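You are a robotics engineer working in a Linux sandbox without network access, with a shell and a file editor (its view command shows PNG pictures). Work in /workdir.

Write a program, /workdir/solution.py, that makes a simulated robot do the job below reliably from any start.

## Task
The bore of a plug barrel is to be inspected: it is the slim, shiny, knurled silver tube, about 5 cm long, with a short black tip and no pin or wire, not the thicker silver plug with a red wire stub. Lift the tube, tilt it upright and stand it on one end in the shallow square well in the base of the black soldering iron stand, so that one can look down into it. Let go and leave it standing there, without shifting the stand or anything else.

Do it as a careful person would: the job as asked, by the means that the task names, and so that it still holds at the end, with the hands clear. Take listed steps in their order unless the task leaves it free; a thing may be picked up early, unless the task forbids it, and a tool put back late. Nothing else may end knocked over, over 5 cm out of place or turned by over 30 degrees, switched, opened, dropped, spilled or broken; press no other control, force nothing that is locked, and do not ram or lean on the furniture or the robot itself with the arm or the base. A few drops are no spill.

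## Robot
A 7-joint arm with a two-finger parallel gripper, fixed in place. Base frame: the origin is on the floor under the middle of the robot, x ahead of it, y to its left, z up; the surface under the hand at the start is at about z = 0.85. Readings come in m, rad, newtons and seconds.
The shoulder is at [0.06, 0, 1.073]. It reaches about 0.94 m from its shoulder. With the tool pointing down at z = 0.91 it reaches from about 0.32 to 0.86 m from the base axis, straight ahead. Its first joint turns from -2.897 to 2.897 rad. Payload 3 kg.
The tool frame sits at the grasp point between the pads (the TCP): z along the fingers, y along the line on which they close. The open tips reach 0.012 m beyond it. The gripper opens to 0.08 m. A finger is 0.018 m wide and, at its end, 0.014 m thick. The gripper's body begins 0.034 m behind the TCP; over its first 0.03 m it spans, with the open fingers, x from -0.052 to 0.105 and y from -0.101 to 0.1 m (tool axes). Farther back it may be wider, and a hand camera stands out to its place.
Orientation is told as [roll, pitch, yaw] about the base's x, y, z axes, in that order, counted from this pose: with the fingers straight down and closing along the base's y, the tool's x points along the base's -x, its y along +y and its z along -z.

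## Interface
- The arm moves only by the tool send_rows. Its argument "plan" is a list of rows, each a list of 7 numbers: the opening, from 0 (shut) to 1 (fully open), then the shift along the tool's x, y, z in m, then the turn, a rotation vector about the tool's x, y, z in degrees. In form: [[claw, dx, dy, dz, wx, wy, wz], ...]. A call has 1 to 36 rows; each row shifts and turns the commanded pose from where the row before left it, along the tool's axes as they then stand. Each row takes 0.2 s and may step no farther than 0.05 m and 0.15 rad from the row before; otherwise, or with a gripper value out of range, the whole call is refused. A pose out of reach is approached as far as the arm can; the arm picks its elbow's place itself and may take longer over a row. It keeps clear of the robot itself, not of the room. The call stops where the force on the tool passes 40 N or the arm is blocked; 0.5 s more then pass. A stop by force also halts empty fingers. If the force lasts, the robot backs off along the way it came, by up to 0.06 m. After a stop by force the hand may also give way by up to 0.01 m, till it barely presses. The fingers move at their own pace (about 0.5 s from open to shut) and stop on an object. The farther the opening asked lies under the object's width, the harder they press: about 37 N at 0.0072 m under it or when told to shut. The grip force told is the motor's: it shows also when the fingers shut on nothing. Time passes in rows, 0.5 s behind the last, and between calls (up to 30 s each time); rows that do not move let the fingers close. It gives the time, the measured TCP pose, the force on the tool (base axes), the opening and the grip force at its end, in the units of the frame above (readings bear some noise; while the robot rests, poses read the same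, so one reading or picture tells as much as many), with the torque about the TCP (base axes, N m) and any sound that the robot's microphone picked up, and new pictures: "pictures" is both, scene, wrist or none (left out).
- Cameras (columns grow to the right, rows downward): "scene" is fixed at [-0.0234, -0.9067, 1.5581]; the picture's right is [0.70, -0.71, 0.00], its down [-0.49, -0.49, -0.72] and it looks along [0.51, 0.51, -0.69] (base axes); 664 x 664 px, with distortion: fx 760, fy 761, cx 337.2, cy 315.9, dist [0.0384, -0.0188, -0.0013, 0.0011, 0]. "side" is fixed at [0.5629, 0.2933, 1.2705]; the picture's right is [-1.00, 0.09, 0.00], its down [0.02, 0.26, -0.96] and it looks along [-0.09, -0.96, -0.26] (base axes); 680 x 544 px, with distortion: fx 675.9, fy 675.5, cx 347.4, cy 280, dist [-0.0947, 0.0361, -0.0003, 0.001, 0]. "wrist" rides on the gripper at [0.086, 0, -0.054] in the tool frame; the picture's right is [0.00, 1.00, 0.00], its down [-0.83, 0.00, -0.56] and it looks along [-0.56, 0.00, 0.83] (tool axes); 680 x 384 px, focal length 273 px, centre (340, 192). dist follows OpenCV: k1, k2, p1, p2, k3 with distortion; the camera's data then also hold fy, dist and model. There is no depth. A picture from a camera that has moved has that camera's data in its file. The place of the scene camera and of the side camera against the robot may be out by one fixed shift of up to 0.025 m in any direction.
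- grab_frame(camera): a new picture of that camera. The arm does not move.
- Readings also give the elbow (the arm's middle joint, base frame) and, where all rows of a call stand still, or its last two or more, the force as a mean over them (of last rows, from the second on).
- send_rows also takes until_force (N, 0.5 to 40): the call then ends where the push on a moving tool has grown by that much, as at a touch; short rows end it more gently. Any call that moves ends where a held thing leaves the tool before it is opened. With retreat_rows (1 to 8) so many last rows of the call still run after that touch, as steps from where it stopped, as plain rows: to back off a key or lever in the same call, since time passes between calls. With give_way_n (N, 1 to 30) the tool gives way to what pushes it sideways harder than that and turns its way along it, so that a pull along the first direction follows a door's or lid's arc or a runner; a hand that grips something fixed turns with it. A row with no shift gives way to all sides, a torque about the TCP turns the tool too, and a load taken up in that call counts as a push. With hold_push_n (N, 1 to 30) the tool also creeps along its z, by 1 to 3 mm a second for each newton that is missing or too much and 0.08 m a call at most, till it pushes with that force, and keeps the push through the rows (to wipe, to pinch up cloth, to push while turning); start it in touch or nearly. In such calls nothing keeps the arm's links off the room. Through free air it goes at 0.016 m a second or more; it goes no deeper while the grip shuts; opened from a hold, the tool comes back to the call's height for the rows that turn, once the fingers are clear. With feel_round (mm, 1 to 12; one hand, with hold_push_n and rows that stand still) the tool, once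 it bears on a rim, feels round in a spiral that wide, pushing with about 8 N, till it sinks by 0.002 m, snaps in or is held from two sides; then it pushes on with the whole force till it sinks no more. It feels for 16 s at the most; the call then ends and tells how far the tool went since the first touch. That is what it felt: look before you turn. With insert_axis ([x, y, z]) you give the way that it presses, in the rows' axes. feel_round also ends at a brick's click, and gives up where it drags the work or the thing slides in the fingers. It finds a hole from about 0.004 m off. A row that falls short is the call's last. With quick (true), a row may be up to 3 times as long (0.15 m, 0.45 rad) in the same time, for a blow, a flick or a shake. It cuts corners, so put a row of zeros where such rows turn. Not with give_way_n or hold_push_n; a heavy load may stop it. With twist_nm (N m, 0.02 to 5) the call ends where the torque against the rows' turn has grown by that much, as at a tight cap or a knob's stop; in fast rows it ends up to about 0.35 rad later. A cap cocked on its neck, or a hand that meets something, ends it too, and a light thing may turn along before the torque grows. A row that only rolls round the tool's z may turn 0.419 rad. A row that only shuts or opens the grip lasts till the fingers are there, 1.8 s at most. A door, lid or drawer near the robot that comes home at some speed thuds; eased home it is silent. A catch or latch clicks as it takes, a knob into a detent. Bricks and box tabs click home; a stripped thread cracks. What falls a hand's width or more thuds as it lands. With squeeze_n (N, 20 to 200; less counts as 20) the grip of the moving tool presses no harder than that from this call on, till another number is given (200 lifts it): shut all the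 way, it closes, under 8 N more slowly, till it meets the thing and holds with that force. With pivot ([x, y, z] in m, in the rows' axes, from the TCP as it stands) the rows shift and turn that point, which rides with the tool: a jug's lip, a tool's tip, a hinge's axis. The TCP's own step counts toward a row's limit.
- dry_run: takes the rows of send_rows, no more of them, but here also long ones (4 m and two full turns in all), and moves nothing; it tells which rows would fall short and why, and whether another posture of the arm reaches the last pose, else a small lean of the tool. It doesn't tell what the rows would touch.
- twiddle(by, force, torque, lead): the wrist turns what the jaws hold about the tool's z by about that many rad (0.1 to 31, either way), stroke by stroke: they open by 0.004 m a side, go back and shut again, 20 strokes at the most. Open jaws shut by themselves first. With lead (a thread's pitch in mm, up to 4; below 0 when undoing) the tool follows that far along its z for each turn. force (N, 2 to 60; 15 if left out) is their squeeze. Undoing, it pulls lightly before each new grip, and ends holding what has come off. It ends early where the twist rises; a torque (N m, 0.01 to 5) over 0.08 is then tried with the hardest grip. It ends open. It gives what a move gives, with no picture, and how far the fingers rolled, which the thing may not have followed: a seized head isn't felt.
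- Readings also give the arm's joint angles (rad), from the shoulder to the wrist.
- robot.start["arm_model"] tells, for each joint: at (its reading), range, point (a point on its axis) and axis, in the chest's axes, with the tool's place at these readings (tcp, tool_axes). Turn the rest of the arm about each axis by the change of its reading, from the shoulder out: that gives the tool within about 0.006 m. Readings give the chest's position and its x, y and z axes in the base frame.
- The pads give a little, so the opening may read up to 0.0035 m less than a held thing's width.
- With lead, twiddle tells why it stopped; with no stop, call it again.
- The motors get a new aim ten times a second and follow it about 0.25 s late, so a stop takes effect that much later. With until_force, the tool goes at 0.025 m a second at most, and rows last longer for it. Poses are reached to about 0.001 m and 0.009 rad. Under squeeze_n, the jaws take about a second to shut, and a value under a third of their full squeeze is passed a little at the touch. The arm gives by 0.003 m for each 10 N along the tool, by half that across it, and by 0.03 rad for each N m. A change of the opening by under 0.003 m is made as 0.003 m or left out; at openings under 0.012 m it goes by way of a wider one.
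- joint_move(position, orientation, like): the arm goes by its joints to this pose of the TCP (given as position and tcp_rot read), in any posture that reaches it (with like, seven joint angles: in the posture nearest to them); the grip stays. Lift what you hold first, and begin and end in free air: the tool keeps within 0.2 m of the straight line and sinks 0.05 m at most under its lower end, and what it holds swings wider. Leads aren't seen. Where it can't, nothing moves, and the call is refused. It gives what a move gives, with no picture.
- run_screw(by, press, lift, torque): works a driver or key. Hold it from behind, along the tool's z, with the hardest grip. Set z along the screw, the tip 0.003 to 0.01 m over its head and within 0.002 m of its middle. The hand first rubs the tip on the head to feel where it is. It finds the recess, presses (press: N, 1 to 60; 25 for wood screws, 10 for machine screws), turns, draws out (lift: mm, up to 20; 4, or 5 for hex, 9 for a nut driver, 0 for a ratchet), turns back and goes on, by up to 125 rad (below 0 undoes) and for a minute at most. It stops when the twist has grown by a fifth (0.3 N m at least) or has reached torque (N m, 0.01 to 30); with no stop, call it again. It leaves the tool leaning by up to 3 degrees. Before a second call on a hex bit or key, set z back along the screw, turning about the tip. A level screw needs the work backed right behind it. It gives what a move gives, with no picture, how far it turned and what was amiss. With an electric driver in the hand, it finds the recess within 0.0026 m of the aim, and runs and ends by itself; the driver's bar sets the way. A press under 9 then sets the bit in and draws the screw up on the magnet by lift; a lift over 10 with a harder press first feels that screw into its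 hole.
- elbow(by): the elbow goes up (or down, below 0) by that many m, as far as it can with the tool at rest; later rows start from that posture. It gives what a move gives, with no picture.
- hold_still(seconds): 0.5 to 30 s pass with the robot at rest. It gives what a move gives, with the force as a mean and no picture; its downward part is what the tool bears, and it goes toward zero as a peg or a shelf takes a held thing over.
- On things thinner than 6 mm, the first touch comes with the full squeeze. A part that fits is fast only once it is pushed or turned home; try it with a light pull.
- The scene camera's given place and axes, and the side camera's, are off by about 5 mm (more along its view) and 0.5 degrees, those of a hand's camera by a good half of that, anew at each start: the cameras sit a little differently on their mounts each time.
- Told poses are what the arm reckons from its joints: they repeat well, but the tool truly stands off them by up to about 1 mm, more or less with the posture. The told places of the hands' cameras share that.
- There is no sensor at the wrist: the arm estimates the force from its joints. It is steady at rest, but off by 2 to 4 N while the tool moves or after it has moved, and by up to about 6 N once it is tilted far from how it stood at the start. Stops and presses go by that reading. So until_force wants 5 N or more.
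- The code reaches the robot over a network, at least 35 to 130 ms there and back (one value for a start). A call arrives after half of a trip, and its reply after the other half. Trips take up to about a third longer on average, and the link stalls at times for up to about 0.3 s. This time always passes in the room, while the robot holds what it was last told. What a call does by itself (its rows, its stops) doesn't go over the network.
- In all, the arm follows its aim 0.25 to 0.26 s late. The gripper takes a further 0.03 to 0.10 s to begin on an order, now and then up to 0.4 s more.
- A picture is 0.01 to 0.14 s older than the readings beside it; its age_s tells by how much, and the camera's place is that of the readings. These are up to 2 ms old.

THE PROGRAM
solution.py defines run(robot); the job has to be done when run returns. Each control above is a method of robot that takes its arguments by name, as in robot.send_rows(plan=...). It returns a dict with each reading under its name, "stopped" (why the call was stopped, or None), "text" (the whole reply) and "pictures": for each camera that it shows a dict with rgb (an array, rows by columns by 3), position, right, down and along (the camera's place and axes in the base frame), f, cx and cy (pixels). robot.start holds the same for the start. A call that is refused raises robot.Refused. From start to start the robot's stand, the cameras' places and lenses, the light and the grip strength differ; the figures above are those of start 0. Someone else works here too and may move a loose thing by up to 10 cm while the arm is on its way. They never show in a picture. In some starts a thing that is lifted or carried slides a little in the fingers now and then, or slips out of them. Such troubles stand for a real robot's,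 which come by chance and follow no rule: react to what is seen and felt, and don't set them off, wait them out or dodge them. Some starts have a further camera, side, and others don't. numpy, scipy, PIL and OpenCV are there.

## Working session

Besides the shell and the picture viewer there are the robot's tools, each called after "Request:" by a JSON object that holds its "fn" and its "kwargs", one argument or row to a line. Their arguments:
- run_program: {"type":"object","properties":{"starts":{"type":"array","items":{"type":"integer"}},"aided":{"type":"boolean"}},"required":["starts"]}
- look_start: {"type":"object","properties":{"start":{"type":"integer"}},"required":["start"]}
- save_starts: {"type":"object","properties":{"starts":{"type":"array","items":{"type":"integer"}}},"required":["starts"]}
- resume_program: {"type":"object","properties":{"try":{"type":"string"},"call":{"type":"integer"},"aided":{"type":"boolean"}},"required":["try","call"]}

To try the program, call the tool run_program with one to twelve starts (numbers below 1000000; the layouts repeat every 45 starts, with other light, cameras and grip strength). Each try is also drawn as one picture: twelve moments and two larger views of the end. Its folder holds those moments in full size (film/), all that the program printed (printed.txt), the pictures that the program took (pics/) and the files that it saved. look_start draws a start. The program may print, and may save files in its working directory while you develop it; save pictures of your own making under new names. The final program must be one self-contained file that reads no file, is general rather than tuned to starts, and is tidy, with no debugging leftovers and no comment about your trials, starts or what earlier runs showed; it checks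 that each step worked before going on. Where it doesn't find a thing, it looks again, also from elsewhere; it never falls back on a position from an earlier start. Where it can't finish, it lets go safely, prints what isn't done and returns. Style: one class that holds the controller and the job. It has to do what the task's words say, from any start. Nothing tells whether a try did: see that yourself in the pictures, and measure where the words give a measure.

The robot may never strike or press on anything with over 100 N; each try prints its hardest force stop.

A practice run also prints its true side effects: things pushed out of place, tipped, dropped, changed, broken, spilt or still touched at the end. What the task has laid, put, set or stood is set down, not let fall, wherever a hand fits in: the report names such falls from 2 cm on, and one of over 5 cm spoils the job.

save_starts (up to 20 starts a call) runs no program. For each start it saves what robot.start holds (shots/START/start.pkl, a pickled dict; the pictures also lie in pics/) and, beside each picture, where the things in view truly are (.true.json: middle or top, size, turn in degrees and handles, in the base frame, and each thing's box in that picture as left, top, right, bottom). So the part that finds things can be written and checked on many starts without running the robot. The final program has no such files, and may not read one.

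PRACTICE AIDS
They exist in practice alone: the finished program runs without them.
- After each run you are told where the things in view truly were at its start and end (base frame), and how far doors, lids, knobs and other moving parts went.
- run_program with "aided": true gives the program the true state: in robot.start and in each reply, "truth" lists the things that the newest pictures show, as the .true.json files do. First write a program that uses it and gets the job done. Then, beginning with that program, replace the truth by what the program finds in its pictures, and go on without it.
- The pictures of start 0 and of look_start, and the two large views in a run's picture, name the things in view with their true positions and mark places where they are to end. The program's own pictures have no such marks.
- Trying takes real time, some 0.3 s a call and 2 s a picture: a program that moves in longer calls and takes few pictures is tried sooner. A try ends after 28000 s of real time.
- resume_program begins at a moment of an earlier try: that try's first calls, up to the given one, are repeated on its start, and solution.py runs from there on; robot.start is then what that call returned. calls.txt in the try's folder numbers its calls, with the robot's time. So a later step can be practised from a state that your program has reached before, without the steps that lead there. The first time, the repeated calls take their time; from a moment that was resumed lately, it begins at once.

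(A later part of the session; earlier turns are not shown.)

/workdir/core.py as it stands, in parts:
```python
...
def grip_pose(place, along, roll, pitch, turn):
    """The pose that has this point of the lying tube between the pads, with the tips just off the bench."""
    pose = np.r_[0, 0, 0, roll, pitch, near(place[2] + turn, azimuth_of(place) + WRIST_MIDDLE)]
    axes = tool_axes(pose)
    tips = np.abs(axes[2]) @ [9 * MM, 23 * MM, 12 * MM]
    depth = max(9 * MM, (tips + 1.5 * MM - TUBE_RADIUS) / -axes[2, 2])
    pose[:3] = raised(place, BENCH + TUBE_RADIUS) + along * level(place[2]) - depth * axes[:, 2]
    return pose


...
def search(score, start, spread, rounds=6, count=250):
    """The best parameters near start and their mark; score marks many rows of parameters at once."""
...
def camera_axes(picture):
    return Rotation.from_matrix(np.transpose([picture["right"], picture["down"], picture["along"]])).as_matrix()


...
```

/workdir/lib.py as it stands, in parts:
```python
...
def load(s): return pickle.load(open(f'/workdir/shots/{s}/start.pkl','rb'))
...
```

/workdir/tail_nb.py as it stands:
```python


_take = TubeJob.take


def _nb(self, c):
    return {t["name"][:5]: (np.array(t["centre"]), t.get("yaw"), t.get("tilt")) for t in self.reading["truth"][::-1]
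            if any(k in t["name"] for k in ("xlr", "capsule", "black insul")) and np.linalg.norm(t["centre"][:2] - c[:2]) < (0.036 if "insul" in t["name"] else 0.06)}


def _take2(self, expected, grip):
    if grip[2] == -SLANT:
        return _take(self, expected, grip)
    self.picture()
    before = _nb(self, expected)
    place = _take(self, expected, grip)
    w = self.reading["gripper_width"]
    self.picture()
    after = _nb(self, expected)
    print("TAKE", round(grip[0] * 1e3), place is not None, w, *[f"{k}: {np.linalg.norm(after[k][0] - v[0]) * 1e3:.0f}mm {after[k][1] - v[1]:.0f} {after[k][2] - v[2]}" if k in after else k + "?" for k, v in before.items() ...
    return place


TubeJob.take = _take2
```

```bash
cd /workdir && python - <<'E'
import glob,re
for d in sorted(glob.glob('runs/01[2-9]_start*')+glob.glob('runs/02[06]_start*')):
    try: L=open(d+'/log.txt').read().splitlines()
    except: continue
    z=lambda l:eval(re.search(r'p=(\[.*?\])',l).group(1))[2]
    w=lambda l:float(re.search(r'w=(\S+)',l).group(1))
    try:
        i=[k for k,l in enumerate(L) if 'rise<take' in l][0]
        j=[k for k,l in enumerate(L) if 'set_opening<lay_down' in l][0]
    except IndexError: continue
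    if any('DROP' in l for l in L[:j]): continue
    print(d[5:].replace('start',''),f"{(z(L[i-1])-.857)*1e3:.1f}>{(z(L[j-1])-.857)*1e3:.1f} w{w(L[i-1])*1e3:.1f}>{w(L[j-1])*1e3:.1f}",end=' | ')
E
```

```text
014_95 8.8>8.4 w11.0>11.0 | 015_87 8.9>9.0 w10.9>10.9 | 016_0 8.5>8.6 w12.6>12.6 | 016_1 7.5>8.3 w10.9>10.5 | 016_2 8.5>8.6 w10.9>10.9 | 016_3 8.4>8.6 w11.0>11.0 | 016_4 9.6>9.4 w12.6>12.2 | 016_6 8.3>8.2 w11.0>11.0 | 016_7 7.8>7.8 w11.0>11.0 | 016_8 9.5>8.9 w11.0>11.0 | 019_200 8.4>8.6 w11.0>11.0 | 019_201 8.3>8.1 w10.9>10.9 | 019_202 9.0>9.1 w12.8>12.8 | 019_203 8.4>8.6 w10.8>11.0 | 019_204 8.8>8.6 w12.9>12.9 | 019_205 8.3>8.6 w10.8>10.8 | 019_206 8.5>8.6 w10.8>10.7 | 019_207 8.8>8.6 w10.9>10.6 | 019_208 9.4>9.0 w12.5>11.0 | 019_209 9.0>8.7 w10.8>10.8 | 019_210 10.2>9.2 w12.6>12.6 | 019_211 8.8>8.4 w10.9>10.9 | 020_1 7.9>8.5 w10.9>10.5 | 020_2 8.6>8.5 w11.0>10.9 | 020_3 8.6>8.5 w11.0>11.0 | 020_4 9.6>9.5 w12.6>12.6 | 020_5 8.8>8.6 w12.6>10.9 | 026_200 8.5>8.6 w11.0>11.0 | 026_4 9.5>9.1 w10.8>10.8 | 026_5 8.9>8.8 w10.9>10.9 | 
```

```bash
cd /workdir && sed -i 's/depth = max(9 \* MM,/depth = max(10 * MM,/; s/"""The pose that has this point of the lying tube between the pads, with the tips just off the bench."""/"""The pose that has this point of the lying tube between the pads, with the tips clear of scraps on the bench."""/' core.py && grep -n "max(10 \* MM\|scraps" core.py && awk 'length>120' core.py; cat core.py tail_log.py tail_nb.py > solution.py
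```

```text
109:    """The pose that has this point of the lying tube between the pads, with the tips clear of scraps on the bench."""
113:    depth = max(10 * MM, (tips + 1.5 * MM - TUBE_RADIUS) / -axes[2, 2])
```

Request:
{"fn": "run_program", "kwargs": {
  "starts": [4,200,210,208,42,2],
  "aided": true
}}

```text
start 4: the program ran to its end; ended at 91 s after 50 calls; force stops 0; side effects: none; picture: runs/029_start4/film.png
truly, at the start (base frame, m): knurled plug barrel middle [0.715, -0.452, 0.857], turned 86.0 degrees; iron stand sponge well top [0.419, -0.667, 0.861], turned 167.0 degrees; new brass piezo disc middle [0.159, -0.555, 0.85], turned -135.0 degrees; brass tip cleaner middle [0.081, -0.661, 0.859], turned -135.0 degrees; tip cleaner tray middle [0.081, -0.661, 0.854], turned -135.0 degrees; spool of solder middle [0.05, -0.771, 0.864], turned -135.0 degrees; amplifier power key middle [0.164, -0.829, 0.895], slid to -0.0 (shut 0.0, open 0.001)
truly, at the end (base frame, m): knurled plug barrel middle [0.419, -0.667, 0.885], turned -13.0 degrees; iron stand sponge well top [0.419, -0.667, 0.861], turned 167.0 degrees; soldering iron cord middle [0.381, -0.609, 0.856]; soldering iron stand middle [0.461, -0.677, 0.906], turned 167.0 degrees; new brass piezo disc middle [0.159, -0.555, 0.85], turned -135.0 degrees; clear plastic tub middle [0.49, -0.531, 0.879], turned -135.0 degrees; jack plug of the blue cable middle [0.408, -0.812, 0.857], turned -157.0 degrees; taped red lead middle [0.49, -0.53, 0.862], turned -135.0 degrees; string of hot glue middle [0.516, -0.589, 0.851], turned -135.0 degrees; amplifier gain knob middle [0.184, -0.851, 0.903], turned to 0.0 degrees (shut 0.0, open 270.0); brass tip cleaner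 middle [0.081, -0.661, 0.859], turned -135.0 degrees; tip cleaner tray middle [0.081, -0.661, 0.854], turned -135.0 degrees; blue microphone cable middle [0.537, -0.699, 0.854]; small jack plug middle [0.442, -0.419, 0.855], turned -141.0 degrees; test amplifier middle [0.166, -0.873, 0.873], turned -135.0 degrees; taped splice middle [0.574, -0.603, 0.853], turned -135.0 degrees
truly, parts that move: amplifier power key slides from 0 (shut) to 1 (open) mm: -0 at the start, -0 to -0 on the way, -0 at the end; recorder erase key slides from 0 (shut) to 1 (open) mm: -0 at the start, -0 to -0 on the way, -0 at the end; recorder mark key slides from 0 (shut) to 1 (open) mm: -0 at the start, -0 to -0 on the way, -0 at the end; pliers arm turns from 0 (shut) to 30 (open) degrees: -0 at the start, -0 to -0 on the way, -0 at the end; recorder file key slides from 0 (shut) to 1 (open) mm: -0 at the start, -0 to -0 on the way, -0 at the end; recorder power key slides from 0 (shut) to 1 (open) mm: -0 at the start, -0 to -0 on the way, -0 at the end; recorder gain plus key slides from 0 (shut) to 1 (open) mm: -0 at the start, -0 to -0 on the way, -0 at the end; recorder record key slides from 0 (shut) to 1 (open) mm: -0 at the start, -0 to -0 on the way, -0 at the end
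TAKE | -19 | True | 0.0108 | thick: 0mm 0 0 | xlr p: 0mm 0 0 | micro: 0mm 0 0
Done: the tube stands upright in the well.

start 200: the program ran to its end; ended at 90 s after 51 calls; force stops 0; side effects: none; picture: runs/029_start200/film.png
truly, at the start (base frame, m): knurled plug barrel middle [0.679, -0.487, 0.857], turned 86.0 degrees; iron stand sponge well top [0.384, -0.703, 0.861], turned 167.0 degrees; usb plug middle [0.495, -0.324, 0.854], turned 7.0 degrees; mini usb plug middle [0.454, -0.401, 0.854], turned -61.0 degrees; small jack plug middle [0.406, -0.454, 0.855], turned -141.0 degrees; small clear bag middle [0.531, -0.384, 0.85], its own corners [[0.541, -0.328, 0.85], [0.475, -0.397, 0.85], [0.52, -0.44, 0.85], [0.586, -0.37, 0.85]], 100% lying open; usb lead middle [0.569, -0.342, 0.853]; recorder power key middle [0.536, -0.442, 0.879], slid to -0.0 (shut 0.0, open 0.001); recorder file key middle [0.548, -0.439, 0.879], slid to -0.0 (shut 0.0, open 0.001); recorder mark key middle [0.559, -0.437, 0.879], slid to -0.0 (shut 0.0, open 0.001); recorder gain minus key middle [0.54, -0.457, 0.879], slid to -0.0 (shut 0.0, open 0.001); pliers arm middle [0.612, -0.275, 0.854], turned to -0.0 degrees (shut 0.0, open 30.0); recorder erase key middle [0.571, -0.434, 0.88], slid to -0.0 (shut 0.0, open 0.001); recorder gain plus key middle [0.551, -0.455, 0.879], slid to -0.0 (shut 0.0, open 0.001); pocket audio recorder middle [0.555, -0.441, 0.866], turned 13.0 degrees; usb lead end middle [0.536, -0.443, 0.854]
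truly, at the end (base frame, m): knurled plug barrel middle [0.383, -0.701, 0.885], turned -13.0 degrees; iron stand sponge well top [0.384, -0.703, 0.861], turned 167.0 degrees; soldering iron cord middle [0.345, -0.645, 0.856]; soldering iron stand middle [0.425, -0.712, 0.906], turned 167.0 degrees; new brass piezo disc middle [0.124, -0.59, 0.85], turned -135.0 degrees; clear plastic tub middle [0.454, -0.567, 0.879], turned -135.0 degrees; jack plug of the blue cable middle [0.373, -0.847, 0.857], turned -157.0 degrees; taped red lead middle [0.455, -0.565, 0.862], turned -135.0 degrees; string of hot glue middle [0.481, -0.625, 0.851], turned -135.0 degrees; amplifier gain knob middle [0.149, -0.887, 0.903], turned to 0.0 degrees (shut 0.0, open 270.0); brass tip cleaner middle [0.046, -0.696, 0.859], turned -135.0 degrees; tip cleaner tray middle [0.046, -0.696, 0.854], turned -135.0 degrees; blue microphone cable middle [0.502, -0.735, 0.854]; small jack plug middle [0.406, -0.454, 0.855], turned -141.0 degrees; test amplifier middle [0.131, -0.909, 0.873], turned -135.0 degrees; taped splice middle [0.539, -0.639, 0.853], turned -135.0 degrees
truly, parts that move: recorder power key slides from 0 (shut) to 1 (open) mm: -0 at the start, -0 to -0 on the way, -0 at the end; recorder file key slides from 0 (shut) to 1 (open) mm: -0 at the start, -0 to -0 on the way, -0 at the end; recorder mark key slides from 0 (shut) to 1 (open) mm: -0 at the start, -0 to -0 on the way, -0 at the end; recorder gain minus key slides from 0 (shut) to 1 (open) mm: -0 at the start, -0 to -0 on the way, -0 at the end; pliers arm turns from 0 (shut) to 30 (open) degrees: -0 at the start, -0 to -0 on the way, -0 at the end; recorder erase key slides from 0 (shut) to 1 (open) mm: -0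 at the start, -0 to -0 on the way, -0 at the end; recorder gain plus key slides from 0 (shut) to 1 (open) mm: -0 at the start, -0 to -0 on the way, -0 at the end; sprung tester contact slides from 0 (shut) to 3 (open) mm: -0 at the start, -0 to -0 on the way, -0 at the end
TAKE | -19 | True | 0.0108 | xlr p: 0mm 1 0 | thick: 0mm 0 0 | micro: 0mm 0 0
Done: the tube stands upright in the well.

start 210: the program ran to its end; ended at 87 s after 51 calls; force stops 0; side effects: none; picture: runs/029_start210/film.png
truly, at the start (base frame, m): knurled plug barrel middle [0.715, -0.452, 0.857], turned 86.0 degrees; iron stand sponge well top [0.419, -0.667, 0.861], turned 167.0 degrees; usb plug middle [0.53, -0.289, 0.854], turned 7.0 degrees; pliers arm middle [0.647, -0.24, 0.854], turned to -0.0 degrees (shut 0.0, open 30.0); usb lead middle [0.604, -0.306, 0.853]; long-nose pliers middle [0.676, -0.245, 0.854], turned -135.0 degrees; soldering iron middle [0.668, -0.266, 0.871], turned 92.0 degrees; small clear bag middle [0.566, -0.349, 0.85], its own corners [[0.577, -0.292, 0.85], [0.51, -0.362, 0.85], [0.555, -0.405, 0.85], [0.621, -0.335, 0.85]], 100% lying open; mini usb plug middle [0.489, -0.366, 0.854], turned -61.0 degrees; ferrite bead middle [0.643, -0.357, 0.858], turned -94.0 degrees; pocket audio recorder middle [0.59, -0.405, 0.866], turned 13.0 degrees; bare jack plug middle [0.626, -0.378, 0.855], turned -90.0 degrees; recorder gain minus key middle [0.576, -0.422, 0.879], slid to -0.0 (shut 0.0, open 0.001); recorder gain plus key middle [0.586, -0.42, 0.879], slid to -0.0 (shut 0.0, open 0.001); usb lead end middle [0.571, -0.407, 0.854]; small jack plug middle [0.442, -0.419, 0.855], turned -141.0 degrees
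truly, at the end (base frame, m): knurled plug barrel middle [0.419, -0.668, 0.885], turned -14.0 degrees; iron stand sponge well top [0.419, -0.667, 0.861], turned 167.0 degrees; soldering iron cord middle [0.381, -0.609, 0.856]; soldering iron stand middle [0.461, -0.677, 0.906], turned 167.0 degrees; new brass piezo disc middle [0.159, -0.555, 0.85], turned -135.0 degrees; clear plastic tub middle [0.49, -0.531, 0.879], turned -135.0 degrees; jack plug of the blue cable middle [0.408, -0.812, 0.857], turned -157.0 degrees; taped red lead middle [0.49, -0.53, 0.862], turned -135.0 degrees; string of hot glue middle [0.516, -0.589, 0.851], turned -135.0 degrees; blue microphone cable middle [0.537, -0.699, 0.854]; small jack plug middle [0.442, -0.419, 0.855], turned -141.0 degrees; test amplifier middle [0.166, -0.873, 0.873], turned -135.0 degrees; taped splice middle [0.574, -0.603, 0.853], turned -135.0 degrees; twin lead middle [0.554, -0.524, 0.852]; thick black insulation offcut middle [0.561, -0.528, 0.852], turned -135.0 degrees; three-wire harness middle [0.574, -0.737, 0.856]
truly, parts that move: pliers arm turns from 0 (shut) to 30 (open) degrees: -0 at the start, -0 to -0 on the way, -0 at the end; recorder gain minus key slides from 0 (shut) to 1 (open) mm: -0 at the start, -0 to -0 on the way, -0 at the end; recorder gain plus key slides from 0 (shut) to 1 (open) mm: -0 at the start, -0 to -0 on the way, -0 at the end; sprung tester contact slides from 0 (shut) to 3 (open) mm: -0 at the start, -0 to -0 on the way, -0 at the end; wire stripper lever turns from 0 (shut) to 11 (open) degrees: -0 at the start, -0 to -0 on the way, -0 at the end; recorder play key slides from 0 (shut) to 1 (open) mm: -0 at the start, -0 to -0 on the way, -0 at the end; recorder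 erase key slides from 0 (shut) to 1 (open) mm: -0 at the start, -0 to -0 on the way, -0 at the end; recorder mark key slides from 0 (shut) to 1 (open) mm: -0 at the start, -0 to -0 on the way, -0 at the end
TAKE | -19 | True | 0.0109 | xlr p: 0mm 0 0 | thick: 2mm 3 0 | micro: 0mm 0 0
Done: the tube stands upright in the well.

start 208: the program ran to its end; ended at 94 s after 52 calls; force stops 0; side effects: none; picture: runs/029_start208/film.png
truly, at the start (base frame, m): knurled plug barrel middle [0.715, -0.452, 0.857], turned 86.0 degrees; iron stand sponge well top [0.419, -0.667, 0.861], turned 167.0 degrees; new brass piezo disc middle [0.159, -0.555, 0.85], turned -135.0 degrees; brass tip cleaner middle [0.081, -0.661, 0.859], turned -135.0 degrees; tip cleaner tray middle [0.081, -0.661, 0.854], turned -135.0 degrees; spool of solder middle [0.05, -0.771, 0.864], turned -135.0 degrees; soldering iron cord middle [0.381, -0.609, 0.856]; small jack plug middle [0.442, -0.419, 0.855], turned -141.0 degrees
truly, at the end (base frame, m): knurled plug barrel middle [0.419, -0.666, 0.885], turned -13.0 degrees; iron stand sponge well top [0.419, -0.667, 0.861], turned 167.0 degrees; soldering iron cord middle [0.381, -0.609, 0.856]; soldering iron stand middle [0.461, -0.677, 0.906], turned 167.0 degrees; new brass piezo disc middle [0.159, -0.555, 0.85], turned -135.0 degrees; clear plastic tub middle [0.49, -0.531, 0.879], turned -135.0 degrees; jack plug of the blue cable middle [0.408, -0.812, 0.857], turned -157.0 degrees; taped red lead middle [0.49, -0.53, 0.862], turned -135.0 degrees; string of hot glue middle [0.516, -0.589, 0.851], turned -135.0 degrees; amplifier gain knob middle [0.184, -0.851, 0.903], turned to 0.0 degrees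 (shut 0.0, open 270.0); brass tip cleaner middle [0.081, -0.661, 0.859], turned -135.0 degrees; tip cleaner tray middle [0.081, -0.661, 0.854], turned -135.0 degrees; blue microphone cable middle [0.537, -0.699, 0.854]; small jack plug middle [0.442, -0.419, 0.855], turned -141.0 degrees; test amplifier middle [0.166, -0.873, 0.873], turned -135.0 degrees; taped splice middle [0.574, -0.603, 0.853], turned -135.0 degrees
truly, parts that move: sprung tester contact slides from 0 (shut) to 3 (open) mm: -0 at the start, -0 to -0 on the way, -0 at the end; pliers arm turns from 0 (shut) to 30 (open) degrees: -0 at the start, -0 to -0 on the way, -0 at the end; wire stripper lever turns from 0 (shut) to 11 (open) degrees: -0 at the start, -0 to -0 on the way, -0 at the end; recorder mark key slides from 0 (shut) to 1 (open) mm: -0 at the start, -0 to -0 on the way, -0 at the end; recorder power key slides from 0 (shut) to 1 (open) mm: -0 at the start, -0 to -0 on the way, -0 at the end; recorder gain plus key slides from 0 (shut) to 1 (open) mm: -0 at the start, -0 to -0 on the way, -0 at the end; recorder gain minus key slides from 0 (shut) to 1 (open) mm: -0 at the start, -0 to -0 on the way, -0 at the end; recorder play key slides from 0 (shut) to 1 (open) mm: -0 at the start, -0 to -0 on the way, -0 at the end
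TAKE | -19 | True | 0.011 | xlr p: 1mm 1 0 | thick: 0mm 0 0 | micro: 0mm 0 0
Done: the tube stands upright in the well.

start 42: the program ran to its end; ended at 95 s after 51 calls; force stops 0; side effects: none; picture: runs/029_start42/film.png
truly, at the start (base frame, m): knurled plug barrel middle [0.825, 0.136, 0.857], turned 131.0 degrees; iron stand sponge well top [0.768, -0.226, 0.861], turned -148.0 degrees; small jack plug middle [0.608, -0.034, 0.855], turned -97.0 degrees; mini usb plug middle [0.605, 0.037, 0.854], turned -16.0 degrees; clear plastic tub middle [0.722, -0.08, 0.879], turned -90.0 degrees; recorder power key middle [0.692, 0.066, 0.879], slid to -0.0 (shut 0.0, open 0.001); recorder gain minus key middle [0.706, 0.058, 0.879], slid to -0.0 (shut 0.0, open 0.001); recorder file key middle [0.698, 0.076, 0.879], slid to -0.0 (shut 0.0, open 0.001); recorder gain plus key middle [0.711, 0.068, 0.879], slid to -0.0 (shut 0.0, open 0.001); recorder record key middle [0.725, 0.048, 0.879], slid to -0.0 (shut 0.0, open 0.001); recorder mark key middle [0.704, 0.087, 0.879], slid to -0.0 (shut 0.0, open 0.001); taped red lead middle [0.721, -0.079, 0.862], turned -90.0 degrees; recorder stop key middle [0.733, 0.061, 0.879], slid to -0.0 (shut 0.0, open 0.001); recorder erase key middle [0.711, 0.097, 0.88], slid to -0.0 (shut 0.0, open 0.001); usb plug middle [0.579, 0.121, 0.854], turned 52.0 degrees; pocket audio recorder middle [0.704, 0.08, 0.866], turned 58.0 degrees
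truly, at the end (base frame, m): knurled plug barrel middle [0.767, -0.226, 0.885], turned 31.0 degrees; iron stand sponge well top [0.768, -0.226, 0.861], turned -148.0 degrees; soldering iron cord middle [0.7, -0.212, 0.856]; soldering iron stand middle [0.804, -0.203, 0.906], turned -148.0 degrees; new brass piezo disc middle [0.505, -0.33, 0.85], turned -90.0 degrees; clear plastic tub middle [0.722, -0.08, 0.879], turned -90.0 degrees; jack plug of the blue cable middle [0.862, -0.336, 0.857], turned -112.0 degrees; taped red lead middle [0.721, -0.079, 0.862], turned -90.0 degrees; string of hot glue middle [0.781, -0.102, 0.851], turned -90.0 degrees; brass tip cleaner middle [0.525, -0.46, 0.859], turned -90.0 degrees; tip cleaner tray middle [0.525, -0.46, 0.854], turned -90.0 degrees; blue microphone cable middle [0.874, -0.165, 0.854]; small jack plug middle [0.608, -0.034, 0.855], turned -97.0 degrees; test amplifier middle [0.735, -0.55, 0.873], turned -90.0 degrees; taped splice middle [0.833, -0.071, 0.853], turned -90.0 degrees; twin lead middle [0.762, -0.029, 0.852]
truly, parts that move: recorder power key slides from 0 (shut) to 1 (open) mm: -0 at the start, -0 to -0 on the way, -0 at the end; recorder gain minus key slides from 0 (shut) to 1 (open) mm: -0 at the start, -0 to -0 on the way, -0 at the end; recorder file key slides from 0 (shut) to 1 (open) mm: -0 at the start, -0 to -0 on the way, -0 at the end; recorder gain plus key slides from 0 (shut) to 1 (open) mm: -0 at the start, -0 to -0 on the way, -0 at the end; recorder record key slides from 0 (shut) to 1 (open) mm: -0 at the start, -0 to -0 on the way, -0 at the end; recorder mark key slides from 0 (shut) to 1 (open) mm: -0 at the start, -0 to -0 on the way, -0 at the end; recorder stop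 key slides from 0 (shut) to 1 (open) mm: -0 at the start, -0 to -0 on the way, -0 at the end; recorder erase key slides from 0 (shut) to 1 (open) mm: -0 at the start, -0 to -0 on the way, -0 at the end
TAKE | -19 | True | 0.0108 | xlr p: 1mm 1 0 | thick: 0mm 0 0 | micro: 0mm 0 0
Done: the tube stands upright in the well.

start 2: the program ran to its end; ended at 91 s after 51 calls; force stops 0; side effects: none; picture: runs/029_start2/film.png
truly, at the start (base frame, m): knurled plug barrel middle [0.679, -0.487, 0.857], turned 86.0 degrees; iron stand sponge well top [0.384, -0.703, 0.861], turned 167.0 degrees; small jack plug middle [0.406, -0.454, 0.855], turned -141.0 degrees; new brass piezo disc middle [0.124, -0.59, 0.85], turned -135.0 degrees; mini usb plug middle [0.454, -0.401, 0.854], turned -61.0 degrees; soldering iron cord middle [0.345, -0.645, 0.856]; clear plastic tub middle [0.454, -0.567, 0.879], turned -135.0 degrees; taped red lead middle [0.455, -0.565, 0.862], turned -135.0 degrees; usb plug middle [0.495, -0.324, 0.854], turned 7.0 degrees; recorder gain minus key middle [0.54, -0.457, 0.879], slid to -0.0 (shut 0.0, open 0.001); recorder record key middle [0.547, -0.478, 0.879], slid to -0.0 (shut 0.0, open 0.001); recorder gain plus key middle [0.551, -0.455, 0.879], slid to -0.0 (shut 0.0, open 0.001); small clear bag middle [0.531, -0.384, 0.85], its own corners [[0.541, -0.328, 0.85], [0.475, -0.397, 0.85], [0.52, -0.44, 0.85], [0.586, -0.37, 0.85]], 100% lying open; brass tip cleaner middle [0.046, -0.696, 0.859], turned -135.0 degrees; usb lead end middle [0.536, -0.443, 0.854]; tip cleaner tray middle [0.046, -0.696, 0.854], turned -135.0 degrees
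truly, at the end (base frame, m): knurled plug barrel middle [0.384, -0.702, 0.885], turned -13.0 degrees; iron stand sponge well top [0.384, -0.703, 0.861], turned 167.0 degrees; soldering iron cord middle [0.345, -0.645, 0.856]; soldering iron stand middle [0.425, -0.712, 0.906], turned 167.0 degrees; new brass piezo disc middle [0.124, -0.59, 0.85], turned -135.0 degrees; clear plastic tub middle [0.454, -0.567, 0.879], turned -135.0 degrees; jack plug of the blue cable middle [0.373, -0.847, 0.857], turned -157.0 degrees; taped red lead middle [0.455, -0.565, 0.862], turned -135.0 degrees; amplifier power key middle [0.128, -0.865, 0.895], slid to -0.0 (shut 0.0, open 0.001); string of hot glue middle [0.481, -0.625, 0.851], turned -135.0 degrees; amplifier gain knob middle [0.149, -0.887, 0.903], turned to 0.0 degrees (shut 0.0, open 270.0); brass tip cleaner middle [0.046, -0.696, 0.859], turned -135.0 degrees; tip cleaner tray middle [0.046, -0.696, 0.854], turned -135.0 degrees; blue microphone cable middle [0.502, -0.735, 0.854]; test amplifier middle [0.131, -0.909, 0.873], turned -135.0 degrees; small jack plug middle [0.406, -0.454, 0.855], turned -141.0 degrees
truly, parts that move: recorder gain minus key slides from 0 (shut) to 1 (open) mm: -0 at the start, -0 to -0 on the way, -0 at the end; recorder record key slides from 0 (shut) to 1 (open) mm: -0 at the start, -0 to -0 on the way, -0 at the end; recorder gain plus key slides from 0 (shut) to 1 (open) mm: -0 at the start, -0 to -0 on the way, -0 at the end; sprung tester contact slides from 0 (shut) to 3 (open) mm: -0 at the start, -0 to -0 on the way, -0 at the end; pliers arm turns from 0 (shut) to 30 (open) degrees: -0 at the start, -0 to -0 on the way, -0 at the end; wire stripper lever turns from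 0 (shut) to 11 (open) degrees: -0 at the start, -0 to -0 on the way, -0 at the end; top right small parts cabinet drawer slides from 0 (shut) to 125 (open) mm: 0 at the start, 0 to 0 on the way, 0 at the end; recorder play key slides from 0 (shut) to 1 (open) mm: -0 at the start, -0 to -0 on the way, -0 at the end
TAKE | -19 | True | 0.0109 | xlr p: 0mm 1 0 | thick: 0mm 0 0 | micro: 0mm 0 0
Done: the tube stands upright in the well.
```

```bash
cd /workdir && (cat core.py tail_log.py tail_fault.py; echo 'KINDS = ["over"]'; echo 'ATTEMPTS = 3') > solution.py
```

```text
(no output)
```

Request:
{"fn": "run_program", "kwargs": {
  "starts": [1,3,5,6],
  "aided": true
}}

```text
start 1: the program ran to its end; ended at 175 s after 98 calls; force stops 0; side effects: none; picture: runs/030_start1/film.png
truly, at the start (base frame, m): knurled plug barrel middle [0.715, -0.452, 0.857], turned 86.0 degrees; iron stand sponge well top [0.419, -0.667, 0.861], turned 167.0 degrees; small jack plug middle [0.442, -0.419, 0.855], turned -142.0 degrees; mini usb plug middle [0.489, -0.366, 0.854], turned -61.0 degrees; clear plastic tub middle [0.49, -0.531, 0.879], turned -135.0 degrees; taped red lead middle [0.49, -0.53, 0.862], turned -135.0 degrees; recorder power key middle [0.571, -0.407, 0.879], slid to -0.0 (shut 0.0, open 0.001); usb plug middle [0.53, -0.289, 0.854], turned 7.0 degrees; new brass piezo disc middle [0.159, -0.555, 0.85], turned -135.0 degrees; recorder gain minus key middle [0.575, -0.422, 0.879], slid to -0.0 (shut 0.0, open 0.001); soldering iron cord middle [0.38, -0.609, 0.856]; recorder file key middle [0.583, -0.404, 0.879], slid to -0.0 (shut 0.0, open 0.001); recorder gain plus key middle [0.586, -0.42, 0.879], slid to -0.0 (shut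 0.0, open 0.001); recorder record key middle [0.582, -0.443, 0.879], slid to -0.0 (shut 0.0, open 0.001); recorder mark key middle [0.595, -0.401, 0.879], slid to -0.0 (shut 0.0, open 0.001); thick black insulation offcut middle [0.54, -0.491, 0.852], turned -135.0 degrees
truly, at the end (base frame, m): knurled plug barrel middle [0.418, -0.668, 0.885], turned 167.0 degrees; iron stand sponge well top [0.419, -0.667, 0.861], turned 167.0 degrees; soldering iron cord middle [0.38, -0.609, 0.856]; soldering iron stand middle [0.46, -0.677, 0.906], turned 167.0 degrees; new brass piezo disc middle [0.159, -0.555, 0.85], turned -135.0 degrees; jack plug of the blue cable middle [0.408, -0.812, 0.857], turned -157.0 degrees; clear plastic tub middle [0.49, -0.531, 0.879], turned -135.0 degrees; taped red lead middle [0.49, -0.53, 0.862], turned -135.0 degrees; amplifier gain knob middle [0.184, -0.851, 0.903], turned to 0.0 degrees (shut 0.0, open 270.0); string of hot glue middle [0.516, -0.589, 0.851], turned -135.0 degrees; brass tip cleaner middle [0.081, -0.661, 0.859], turned -135.0 degrees; tip cleaner tray middle [0.081, -0.661, 0.854], turned -135.0 degrees; blue microphone cable middle [0.537, -0.699, 0.854]; test amplifier middle [0.166, -0.873, 0.873], turned -135.0 degrees; small jack plug middle [0.442, -0.419, 0.855], turned -142.0 degrees; taped splice middle [0.574, -0.604, 0.853], turned -135.0 degrees
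truly, parts that move: recorder power key slides from 0 (shut) to 1 (open) mm: -0 at the start, -0 to -0 on the way, -0 at the end; recorder gain minus key slides from 0 (shut) to 1 (open) mm: -0 at the start, -0 to -0 on the way, -0 at the end; recorder file key slides from 0 (shut) to 1 (open) mm: -0 at the start, -0 to -0 on the way, -0 at the end; recorder gain plus key slides from 0 (shut) to 1 (open) mm: -0 at the start, -0 to -0 on the way, -0 at the end; recorder record key slides from 0 (shut) to 1 (open) mm: -0 at the start, -0 to -0 on the way, -0 at the end; recorder mark key slides from 0 (shut) to 1 (open) mm: -0 at the start, -0 to -0 on the way, -0 at the end; sprung tester contact slides from 0 (shut) to 3 (open) mm: -0 at the start, -0 to -0 on the way, -0 at the end; pliers arm turns from 0 (shut) to 30 (open) degrees: -0 at the start, -0 to -0 on the way, -0 at the end
FAULT over
DROP at [0.369, -0.6565, 0.9249]
Setback: the tube slipped out of the fingers.
Done: the tube stands upright in the well.

start 3: the program ran to its end; ended at 176 s after 97 calls; force stops 0; side effects: none; picture: runs/030_start3/film.png
truly, at the start (base frame, m): knurled plug barrel middle [0.644, -0.522, 0.857], turned 86.0 degrees; iron stand sponge well top [0.348, -0.738, 0.861], turned 167.0 degrees; small jack plug middle [0.371, -0.489, 0.855], turned -142.0 degrees; mini usb plug middle [0.419, -0.437, 0.854], turned -61.0 degrees; usb plug middle [0.459, -0.36, 0.854], turned 7.0 degrees; recorder power key middle [0.501, -0.477, 0.879], slid to -0.0 (shut 0.0, open 0.001); new brass piezo disc middle [0.088, -0.626, 0.85], turned -135.0 degrees; clear plastic tub middle [0.419, -0.602, 0.879], turned -135.0 degrees; recorder gain minus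 key middle [0.505, -0.493, 0.879], slid to -0.0 (shut 0.0, open 0.001); recorder file key middle [0.512, -0.475, 0.879], slid to -0.0 (shut 0.0, open 0.001); small clear bag middle [0.495, -0.419, 0.85], its own corners [[0.506, -0.363, 0.85], [0.44, -0.433, 0.85], [0.485, -0.476, 0.85], [0.551, -0.406, 0.85]], 100% lying open
truly, at the end (base frame, m): knurled plug barrel middle [0.349, -0.738, 0.885], turned 167.0 degrees; iron stand sponge well top [0.348, -0.738, 0.861], turned 167.0 degrees; soldering iron cord middle [0.31, -0.68, 0.856]; soldering iron stand middle [0.39, -0.748, 0.906], turned 167.0 degrees; new brass piezo disc middle [0.088, -0.626, 0.85], turned -135.0 degrees; clear plastic tub middle [0.419, -0.602, 0.879], turned -135.0 degrees; jack plug of the blue cable middle [0.337, -0.883, 0.857], turned -157.0 degrees; taped red lead middle [0.419, -0.601, 0.862], turned -135.0 degrees; string of hot glue middle [0.445, -0.66, 0.851], turned -135.0 degrees; amplifier gain knob middle [0.113, -0.922, 0.903], turned to 0.0 degrees (shut 0.0, open 270.0); brass tip cleaner middle [0.011, -0.732, 0.859], turned -135.0 degrees; tip cleaner tray middle [0.011, -0.732, 0.854], turned -135.0 degrees; blue microphone cable middle [0.466, -0.77, 0.854]; test amplifier middle [0.095, -0.944, 0.873], turned -135.0 degrees; small jack plug middle [0.371, -0.489, 0.855], turned -142.0 degrees; taped splice middle [0.503, -0.674, 0.853], turned -135.0 degrees
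truly, parts that move: recorder power key slides from 0 (shut) to 1 (open) mm: -0 at the start, -0 to -0 on the way, -0 at the end; recorder gain minus key slides from 0 (shut) to 1 (open) mm: -0 at the start, -0 to -0 on the way, -0 at the end; recorder file key slides from 0 (shut) to 1 (open) mm: -0 at the start, -0 to -0 on the way, -0 at the end; pliers arm turns from 0 (shut) to 30 (open) degrees: -0 at the start, -0 to -0 on the way, -0 at the end; top right small parts cabinet drawer slides from 0 (shut) to 125 (open) mm: 0 at the start, 0 to 0 on the way, 0 at the end; middle right small parts cabinet drawer slides from 0 (shut) to 125 (open) mm: 0 at the start, 0 to 0 on the way, 0 at the end; top middle small parts cabinet drawer slides from 0 (shut) to 125 (open) mm: 0 at the start, 0 to 0 on the way, 0 at the end; sprung tester contact slides from 0 (shut) to 3 (open) mm: -0 at the start, -0 to -0 on the way, -0 at the end
FAULT over
DROP at [0.2977, -0.7287, 0.9247]
Setback: the tube slipped out of the fingers.
Done: the tube stands upright in the well.

start 5: the program ran to its end; ended at 250 s after 133 calls; force stops 0; side effects: none; picture: runs/030_start5/film.png
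truly, at the start (base frame, m): knurled plug barrel middle [0.825, 0.136, 0.857], turned 131.0 degrees; iron stand sponge well top [0.768, -0.226, 0.861], turned -148.0 degrees; usb plug middle [0.579, 0.121, 0.854], turned 52.0 degrees; pliers arm middle [0.627, 0.238, 0.854], turned to -0.0 degrees (shut 0.0, open 30.0); usb lead middle [0.644, 0.16, 0.853]; long-nose pliers middle [0.651, 0.254, 0.854], turned -90.0 degrees; soldering iron middle [0.661, 0.235, 0.871], turned 137.0 degrees; small clear bag middle [0.647, 0.103, 0.85], its own corners [[0.615, 0.151, 0.85], [0.617, 0.055, 0.85], [0.679, 0.056, 0.85], [0.676, 0.152, 0.85]], 100% lying open; mini usb plug middle [0.605, 0.037, 0.854], turned -16.0 degrees; recorder file key middle [0.698, 0.076, 0.879], slid to -0.0 (shut 0.0, open 0.001); recorder power key middle [0.692, 0.066, 0.879], slid to -0.0 (shut 0.0, open 0.001); recorder mark key middle [0.704, 0.087, 0.879], slid to -0.0 (shut 0.0, open 0.001); recorder erase key middle [0.711, 0.097, 0.88], slid to -0.0 (shut 0.0, open 0.001); ferrite bead middle [0.707, 0.152, 0.858], turned -49.0 degrees; recorder gain plus key middle [0.711, 0.068, 0.879], slid to -0.0 (shut 0.0, open 0.001); recorder gain minus key middle [0.706, 0.058, 0.879], slid to -0.0 (shut 0.0, open 0.001)
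truly, at the end (base frame, m): knurled plug barrel middle [0.777, -0.226, 0.871], turned 32.0 degrees; iron stand sponge well top [0.768, -0.226, 0.861], turned -148.0 degrees; big contact microphone middle [0.84, 0.022, 0.853], turned -145.0 degrees; solder coil middle [0.904, 0.003, 0.856], turned -90.0 degrees; yellow phono plug middle [0.857, -0.047, 0.856], turned 156.0 degrees; twin lead fork middle [0.877, -0.025, 0.851], turned 126.0 degrees; green wire middle [0.85, -0.062, 0.854]; yellow and blue wire middle [0.849, -0.065, 0.854]; copper strand tuft middle [0.778, 0.004, 0.85], turned -90.0 degrees; taped splice middle [0.833, -0.071, 0.853], turned -90.0 degrees; oval contact microphone middle [0.874, 0.047, 0.854], turned -4.0 degrees; thick black insulation offcut middle [0.822, 0.058, 0.852], turned -90.0 degrees; thick black insulation offcut middle [0.77, -0.027, 0.852], turned -90.0 degrees; thick black insulation offcut middle [0.764, 0.002, 0.852], turned -90.0 degrees; twin lead middle [0.762, -0.029, 0.852]; lever microswitch middle [0.879, -0.068, 0.856], turned -17.0 degrees
truly, parts that move: pliers arm turns from 0 (shut) to 30 (open) degrees: -0 at the start, -0 to -0 on the way, -0 at the end; recorder file key slides from 0 (shut) to 1 (open) mm: -0 at the start, -0 to -0 on the way, -0 at the end; recorder power key slides from 0 (shut) to 1 (open) mm: -0 at the start, -0 to -0 on the way, -0 at the end; recorder mark key slides from 0 (shut) to 1 (open) mm: -0 at the start, -0 to -0 on the way, -0 at the end; recorder erase key slides from 0 (shut) to 1 (open) mm: -0 at the start, -0 to -0 on the way, -0 at the end; recorder gain plus key slides from 0 (shut) to 1 (open) mm: -0 at the start, -0 to -0 on the way, -0 at the end; recorder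 gain minus key slides from 0 (shut) to 1 (open) mm: -0 at the start, -0 to -0 on the way, -0 at the end; recorder play key slides from 0 (shut) to 1 (open) mm: -0 at the start, -0 to -0 on the way, -0 at the end
FAULT over
DROP at [0.7428, -0.2425, 0.9214]
Setback: the tube slipped out of the fingers.
Setback: the tube was not found.
Setback: the tube was not found.
Not done: the tube is not standing in the well.

start 6: the program ran to its end; ended at 181 s after 97 calls; force stops 0; side effects: none; picture: runs/030_start6/film.png
truly, at the start (base frame, m): knurled plug barrel middle [0.644, -0.522, 0.857], turned 86.0 degrees; iron stand sponge well top [0.349, -0.738, 0.861], turned 167.0 degrees; usb plug middle [0.459, -0.359, 0.854], turned 7.0 degrees; mini usb plug middle [0.419, -0.437, 0.854], turned -61.0 degrees; small jack plug middle [0.371, -0.489, 0.855], turned -141.0 degrees; small clear bag middle [0.495, -0.419, 0.85], its own corners [[0.506, -0.363, 0.85], [0.44, -0.433, 0.85], [0.485, -0.475, 0.85], [0.551, -0.406, 0.85]], 100% lying open; usb lead middle [0.533, -0.377, 0.853]; recorder power key middle [0.501, -0.477, 0.879], slid to -0.0 (shut 0.0, open 0.001); pliers arm middle [0.577, -0.31, 0.854], turned to -0.0 degrees (shut 0.0, open 30.0); recorder file key middle [0.512, -0.475, 0.879], slid to -0.0 (shut 0.0, open 0.001); recorder mark key middle [0.524, -0.472, 0.879], slid to -0.0 (shut 0.0, open 0.001); recorder gain minus key middle [0.505, -0.493, 0.879], slid to -0.0 (shut 0.0, open 0.001); recorder erase key middle [0.536, -0.469, 0.88], slid to -0.0 (shut 0.0, open 0.001); recorder gain plus key middle [0.516, -0.49, 0.879], slid to -0.0 (shut 0.0, open 0.001); pocket audio recorder middle [0.519, -0.476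, 0.866], turned 13.0 degrees; usb lead end middle [0.5, -0.478, 0.854]
truly, at the end (base frame, m): knurled plug barrel middle [0.347, -0.739, 0.885], turned 167.0 degrees; iron stand sponge well top [0.349, -0.738, 0.861], turned 167.0 degrees; soldering iron cord middle [0.31, -0.68, 0.856]; soldering iron stand middle [0.39, -0.748, 0.906], turned 167.0 degrees; new brass piezo disc middle [0.089, -0.626, 0.85], turned -135.0 degrees; jack plug of the blue cable middle [0.337, -0.882, 0.857], turned -157.0 degrees; clear plastic tub middle [0.419, -0.602, 0.879], turned -135.0 degrees; taped red lead middle [0.419, -0.601, 0.862], turned -135.0 degrees; amplifier gain knob middle [0.113, -0.922, 0.903], turned to 0.0 degrees (shut 0.0, open 270.0); string of hot glue middle [0.445, -0.66, 0.851], turned -135.0 degrees; brass tip cleaner middle [0.011, -0.732, 0.859], turned -135.0 degrees; tip cleaner tray middle [0.011, -0.732, 0.854], turned -135.0 degrees; blue microphone cable middle [0.466, -0.77, 0.854]; test amplifier middle [0.096, -0.944, 0.873], turned -135.0 degrees; small jack plug middle [0.371, -0.489, 0.855], turned -141.0 degrees; taped splice middle [0.503, -0.674, 0.853], turned -135.0 degrees
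truly, parts that move: recorder power key slides from 0 (shut) to 1 (open) mm: -0 at the start, -0 to -0 on the way, -0 at the end; pliers arm turns from 0 (shut) to 30 (open) degrees: -0 at the start, -0 to -0 on the way, -0 at the end; recorder file key slides from 0 (shut) to 1 (open) mm: -0 at the start, -0 to -0 on the way, -0 at the end; recorder mark key slides from 0 (shut) to 1 (open) mm: -0 at the start, -0 to -0 on the way, -0 at the end; recorder gain minus key slides from 0 (shut) to 1 (open) mm: -0 at the start, -0 to -0 on the way, -0 at the end; recorder erase key slides from 0 (shut) to 1 (open) mm: -0 at the start, -0 to -0 on the way, -0 at the end; recorder gain plus key slides from 0 (shut) to 1 (open) mm: -0 at the start, -0 to -0 on the way, -0 at the end; sprung tester contact slides from 0 (shut) to 3 (open) mm: -0 at the start, -0 to -0 on the way, -0 at the end
FAULT over
DROP at [0.2969, -0.7302, 0.9247]
Setback: the tube slipped out of the fingers.
Done: the tube stands upright in the well.
```

```bash
cd /workdir && for s in 1 3 6 5; do echo "== $s"; grep "T\[" runs/030_start$s/log.txt | tail -1 | sed 's/.*T\[/T[/'; done; python - <<'E'
import glob
from PIL import Image
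W=Image.new('RGB',(1440,480))
for k,s in enumerate((1,3,6)):
    f=sorted(glob.glob(f'runs/030_start{s}/pics/*_wrist.png'))[-1]
    W.paste(Image.open(f).crop((280,110,400,270)).resize((360,480),Image.LANCZOS),(360*k,0))
import json,numpy as np, core as S
best=None
for f in sorted(glob.glob('runs/030_start5/pics/*_wrist.png'))[12:]:
    j=json.load(open(f.replace('.png','.json')))
    loc=(np.array([0.777,-0.226,0.871])-j['position'])@S.camera_axes(j)
    if loc[2]>0:
        px=j['f']*loc[:2]/loc[2]+[j['cx'],j['cy']]
        if 60<px[0]<620 and 80<px[1]<260 and (best is None or loc[2]<best[0]): best=(loc[2],f,px)
_,f,px=best
W.paste(Image.open(f).crop((int(px[0])-60,int(px[1])-80,int(px[0])+60,int(px[1])+80)).resize((360,480),Image.LANCZOS),(1080,0))
W.save('v/over_ends.png'); print(best)
E
```

```text
== 1
T[0.418, -0.668, 0.885] tilt 180 yaw 167.0 
== 3
T[0.349, -0.738, 0.885] tilt 180 yaw 167.0 
== 6
T[0.347, -0.739, 0.885] tilt 180 yaw 167.0 
== 5
T[0.777, -0.226, 0.871] tilt 103 yaw 32.0 
(np.float64(0.2212198052383468), 'runs/030_start5/pics/078_wrist.png', array([347.49836839, 216.73595803]))
```

View /workdir/v/over_ends.png

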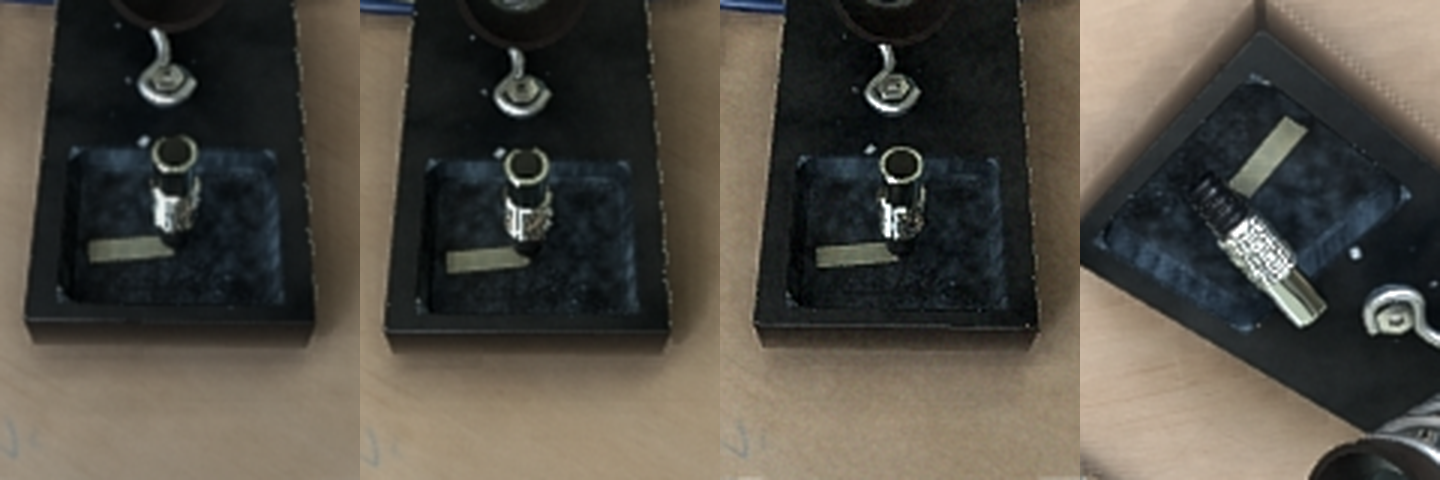

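```bash
cd /workdir && cp core.py solution.py && python -m pyflakes solution.py 2>/dev/null; python - <<'E'
import ast,re
s=open('/workdir/solution.py').read(); t=ast.parse(s)
print([n.name for n in t.body if isinstance(n,ast.ClassDef)], max(map(len,s.splitlines())), re.findall(r'\bopen\(|truth|pickle|imwrite',s))
names=[n.name for n in ast.walk(t) if isinstance(n,ast.FunctionDef)]+re.findall(r'\b[A-Z][A-Z_]{2,}\b',s)
print('unused:',[n for n in set(names) if len(re.findall(r'\b'+n+r'\b',s))<2])
E
md5sum solution.py
```

```text
['TubeJob'] 120 []
unused: ['__init__']
35cc37faabc4d2029449d16357b95490  solution.py
```

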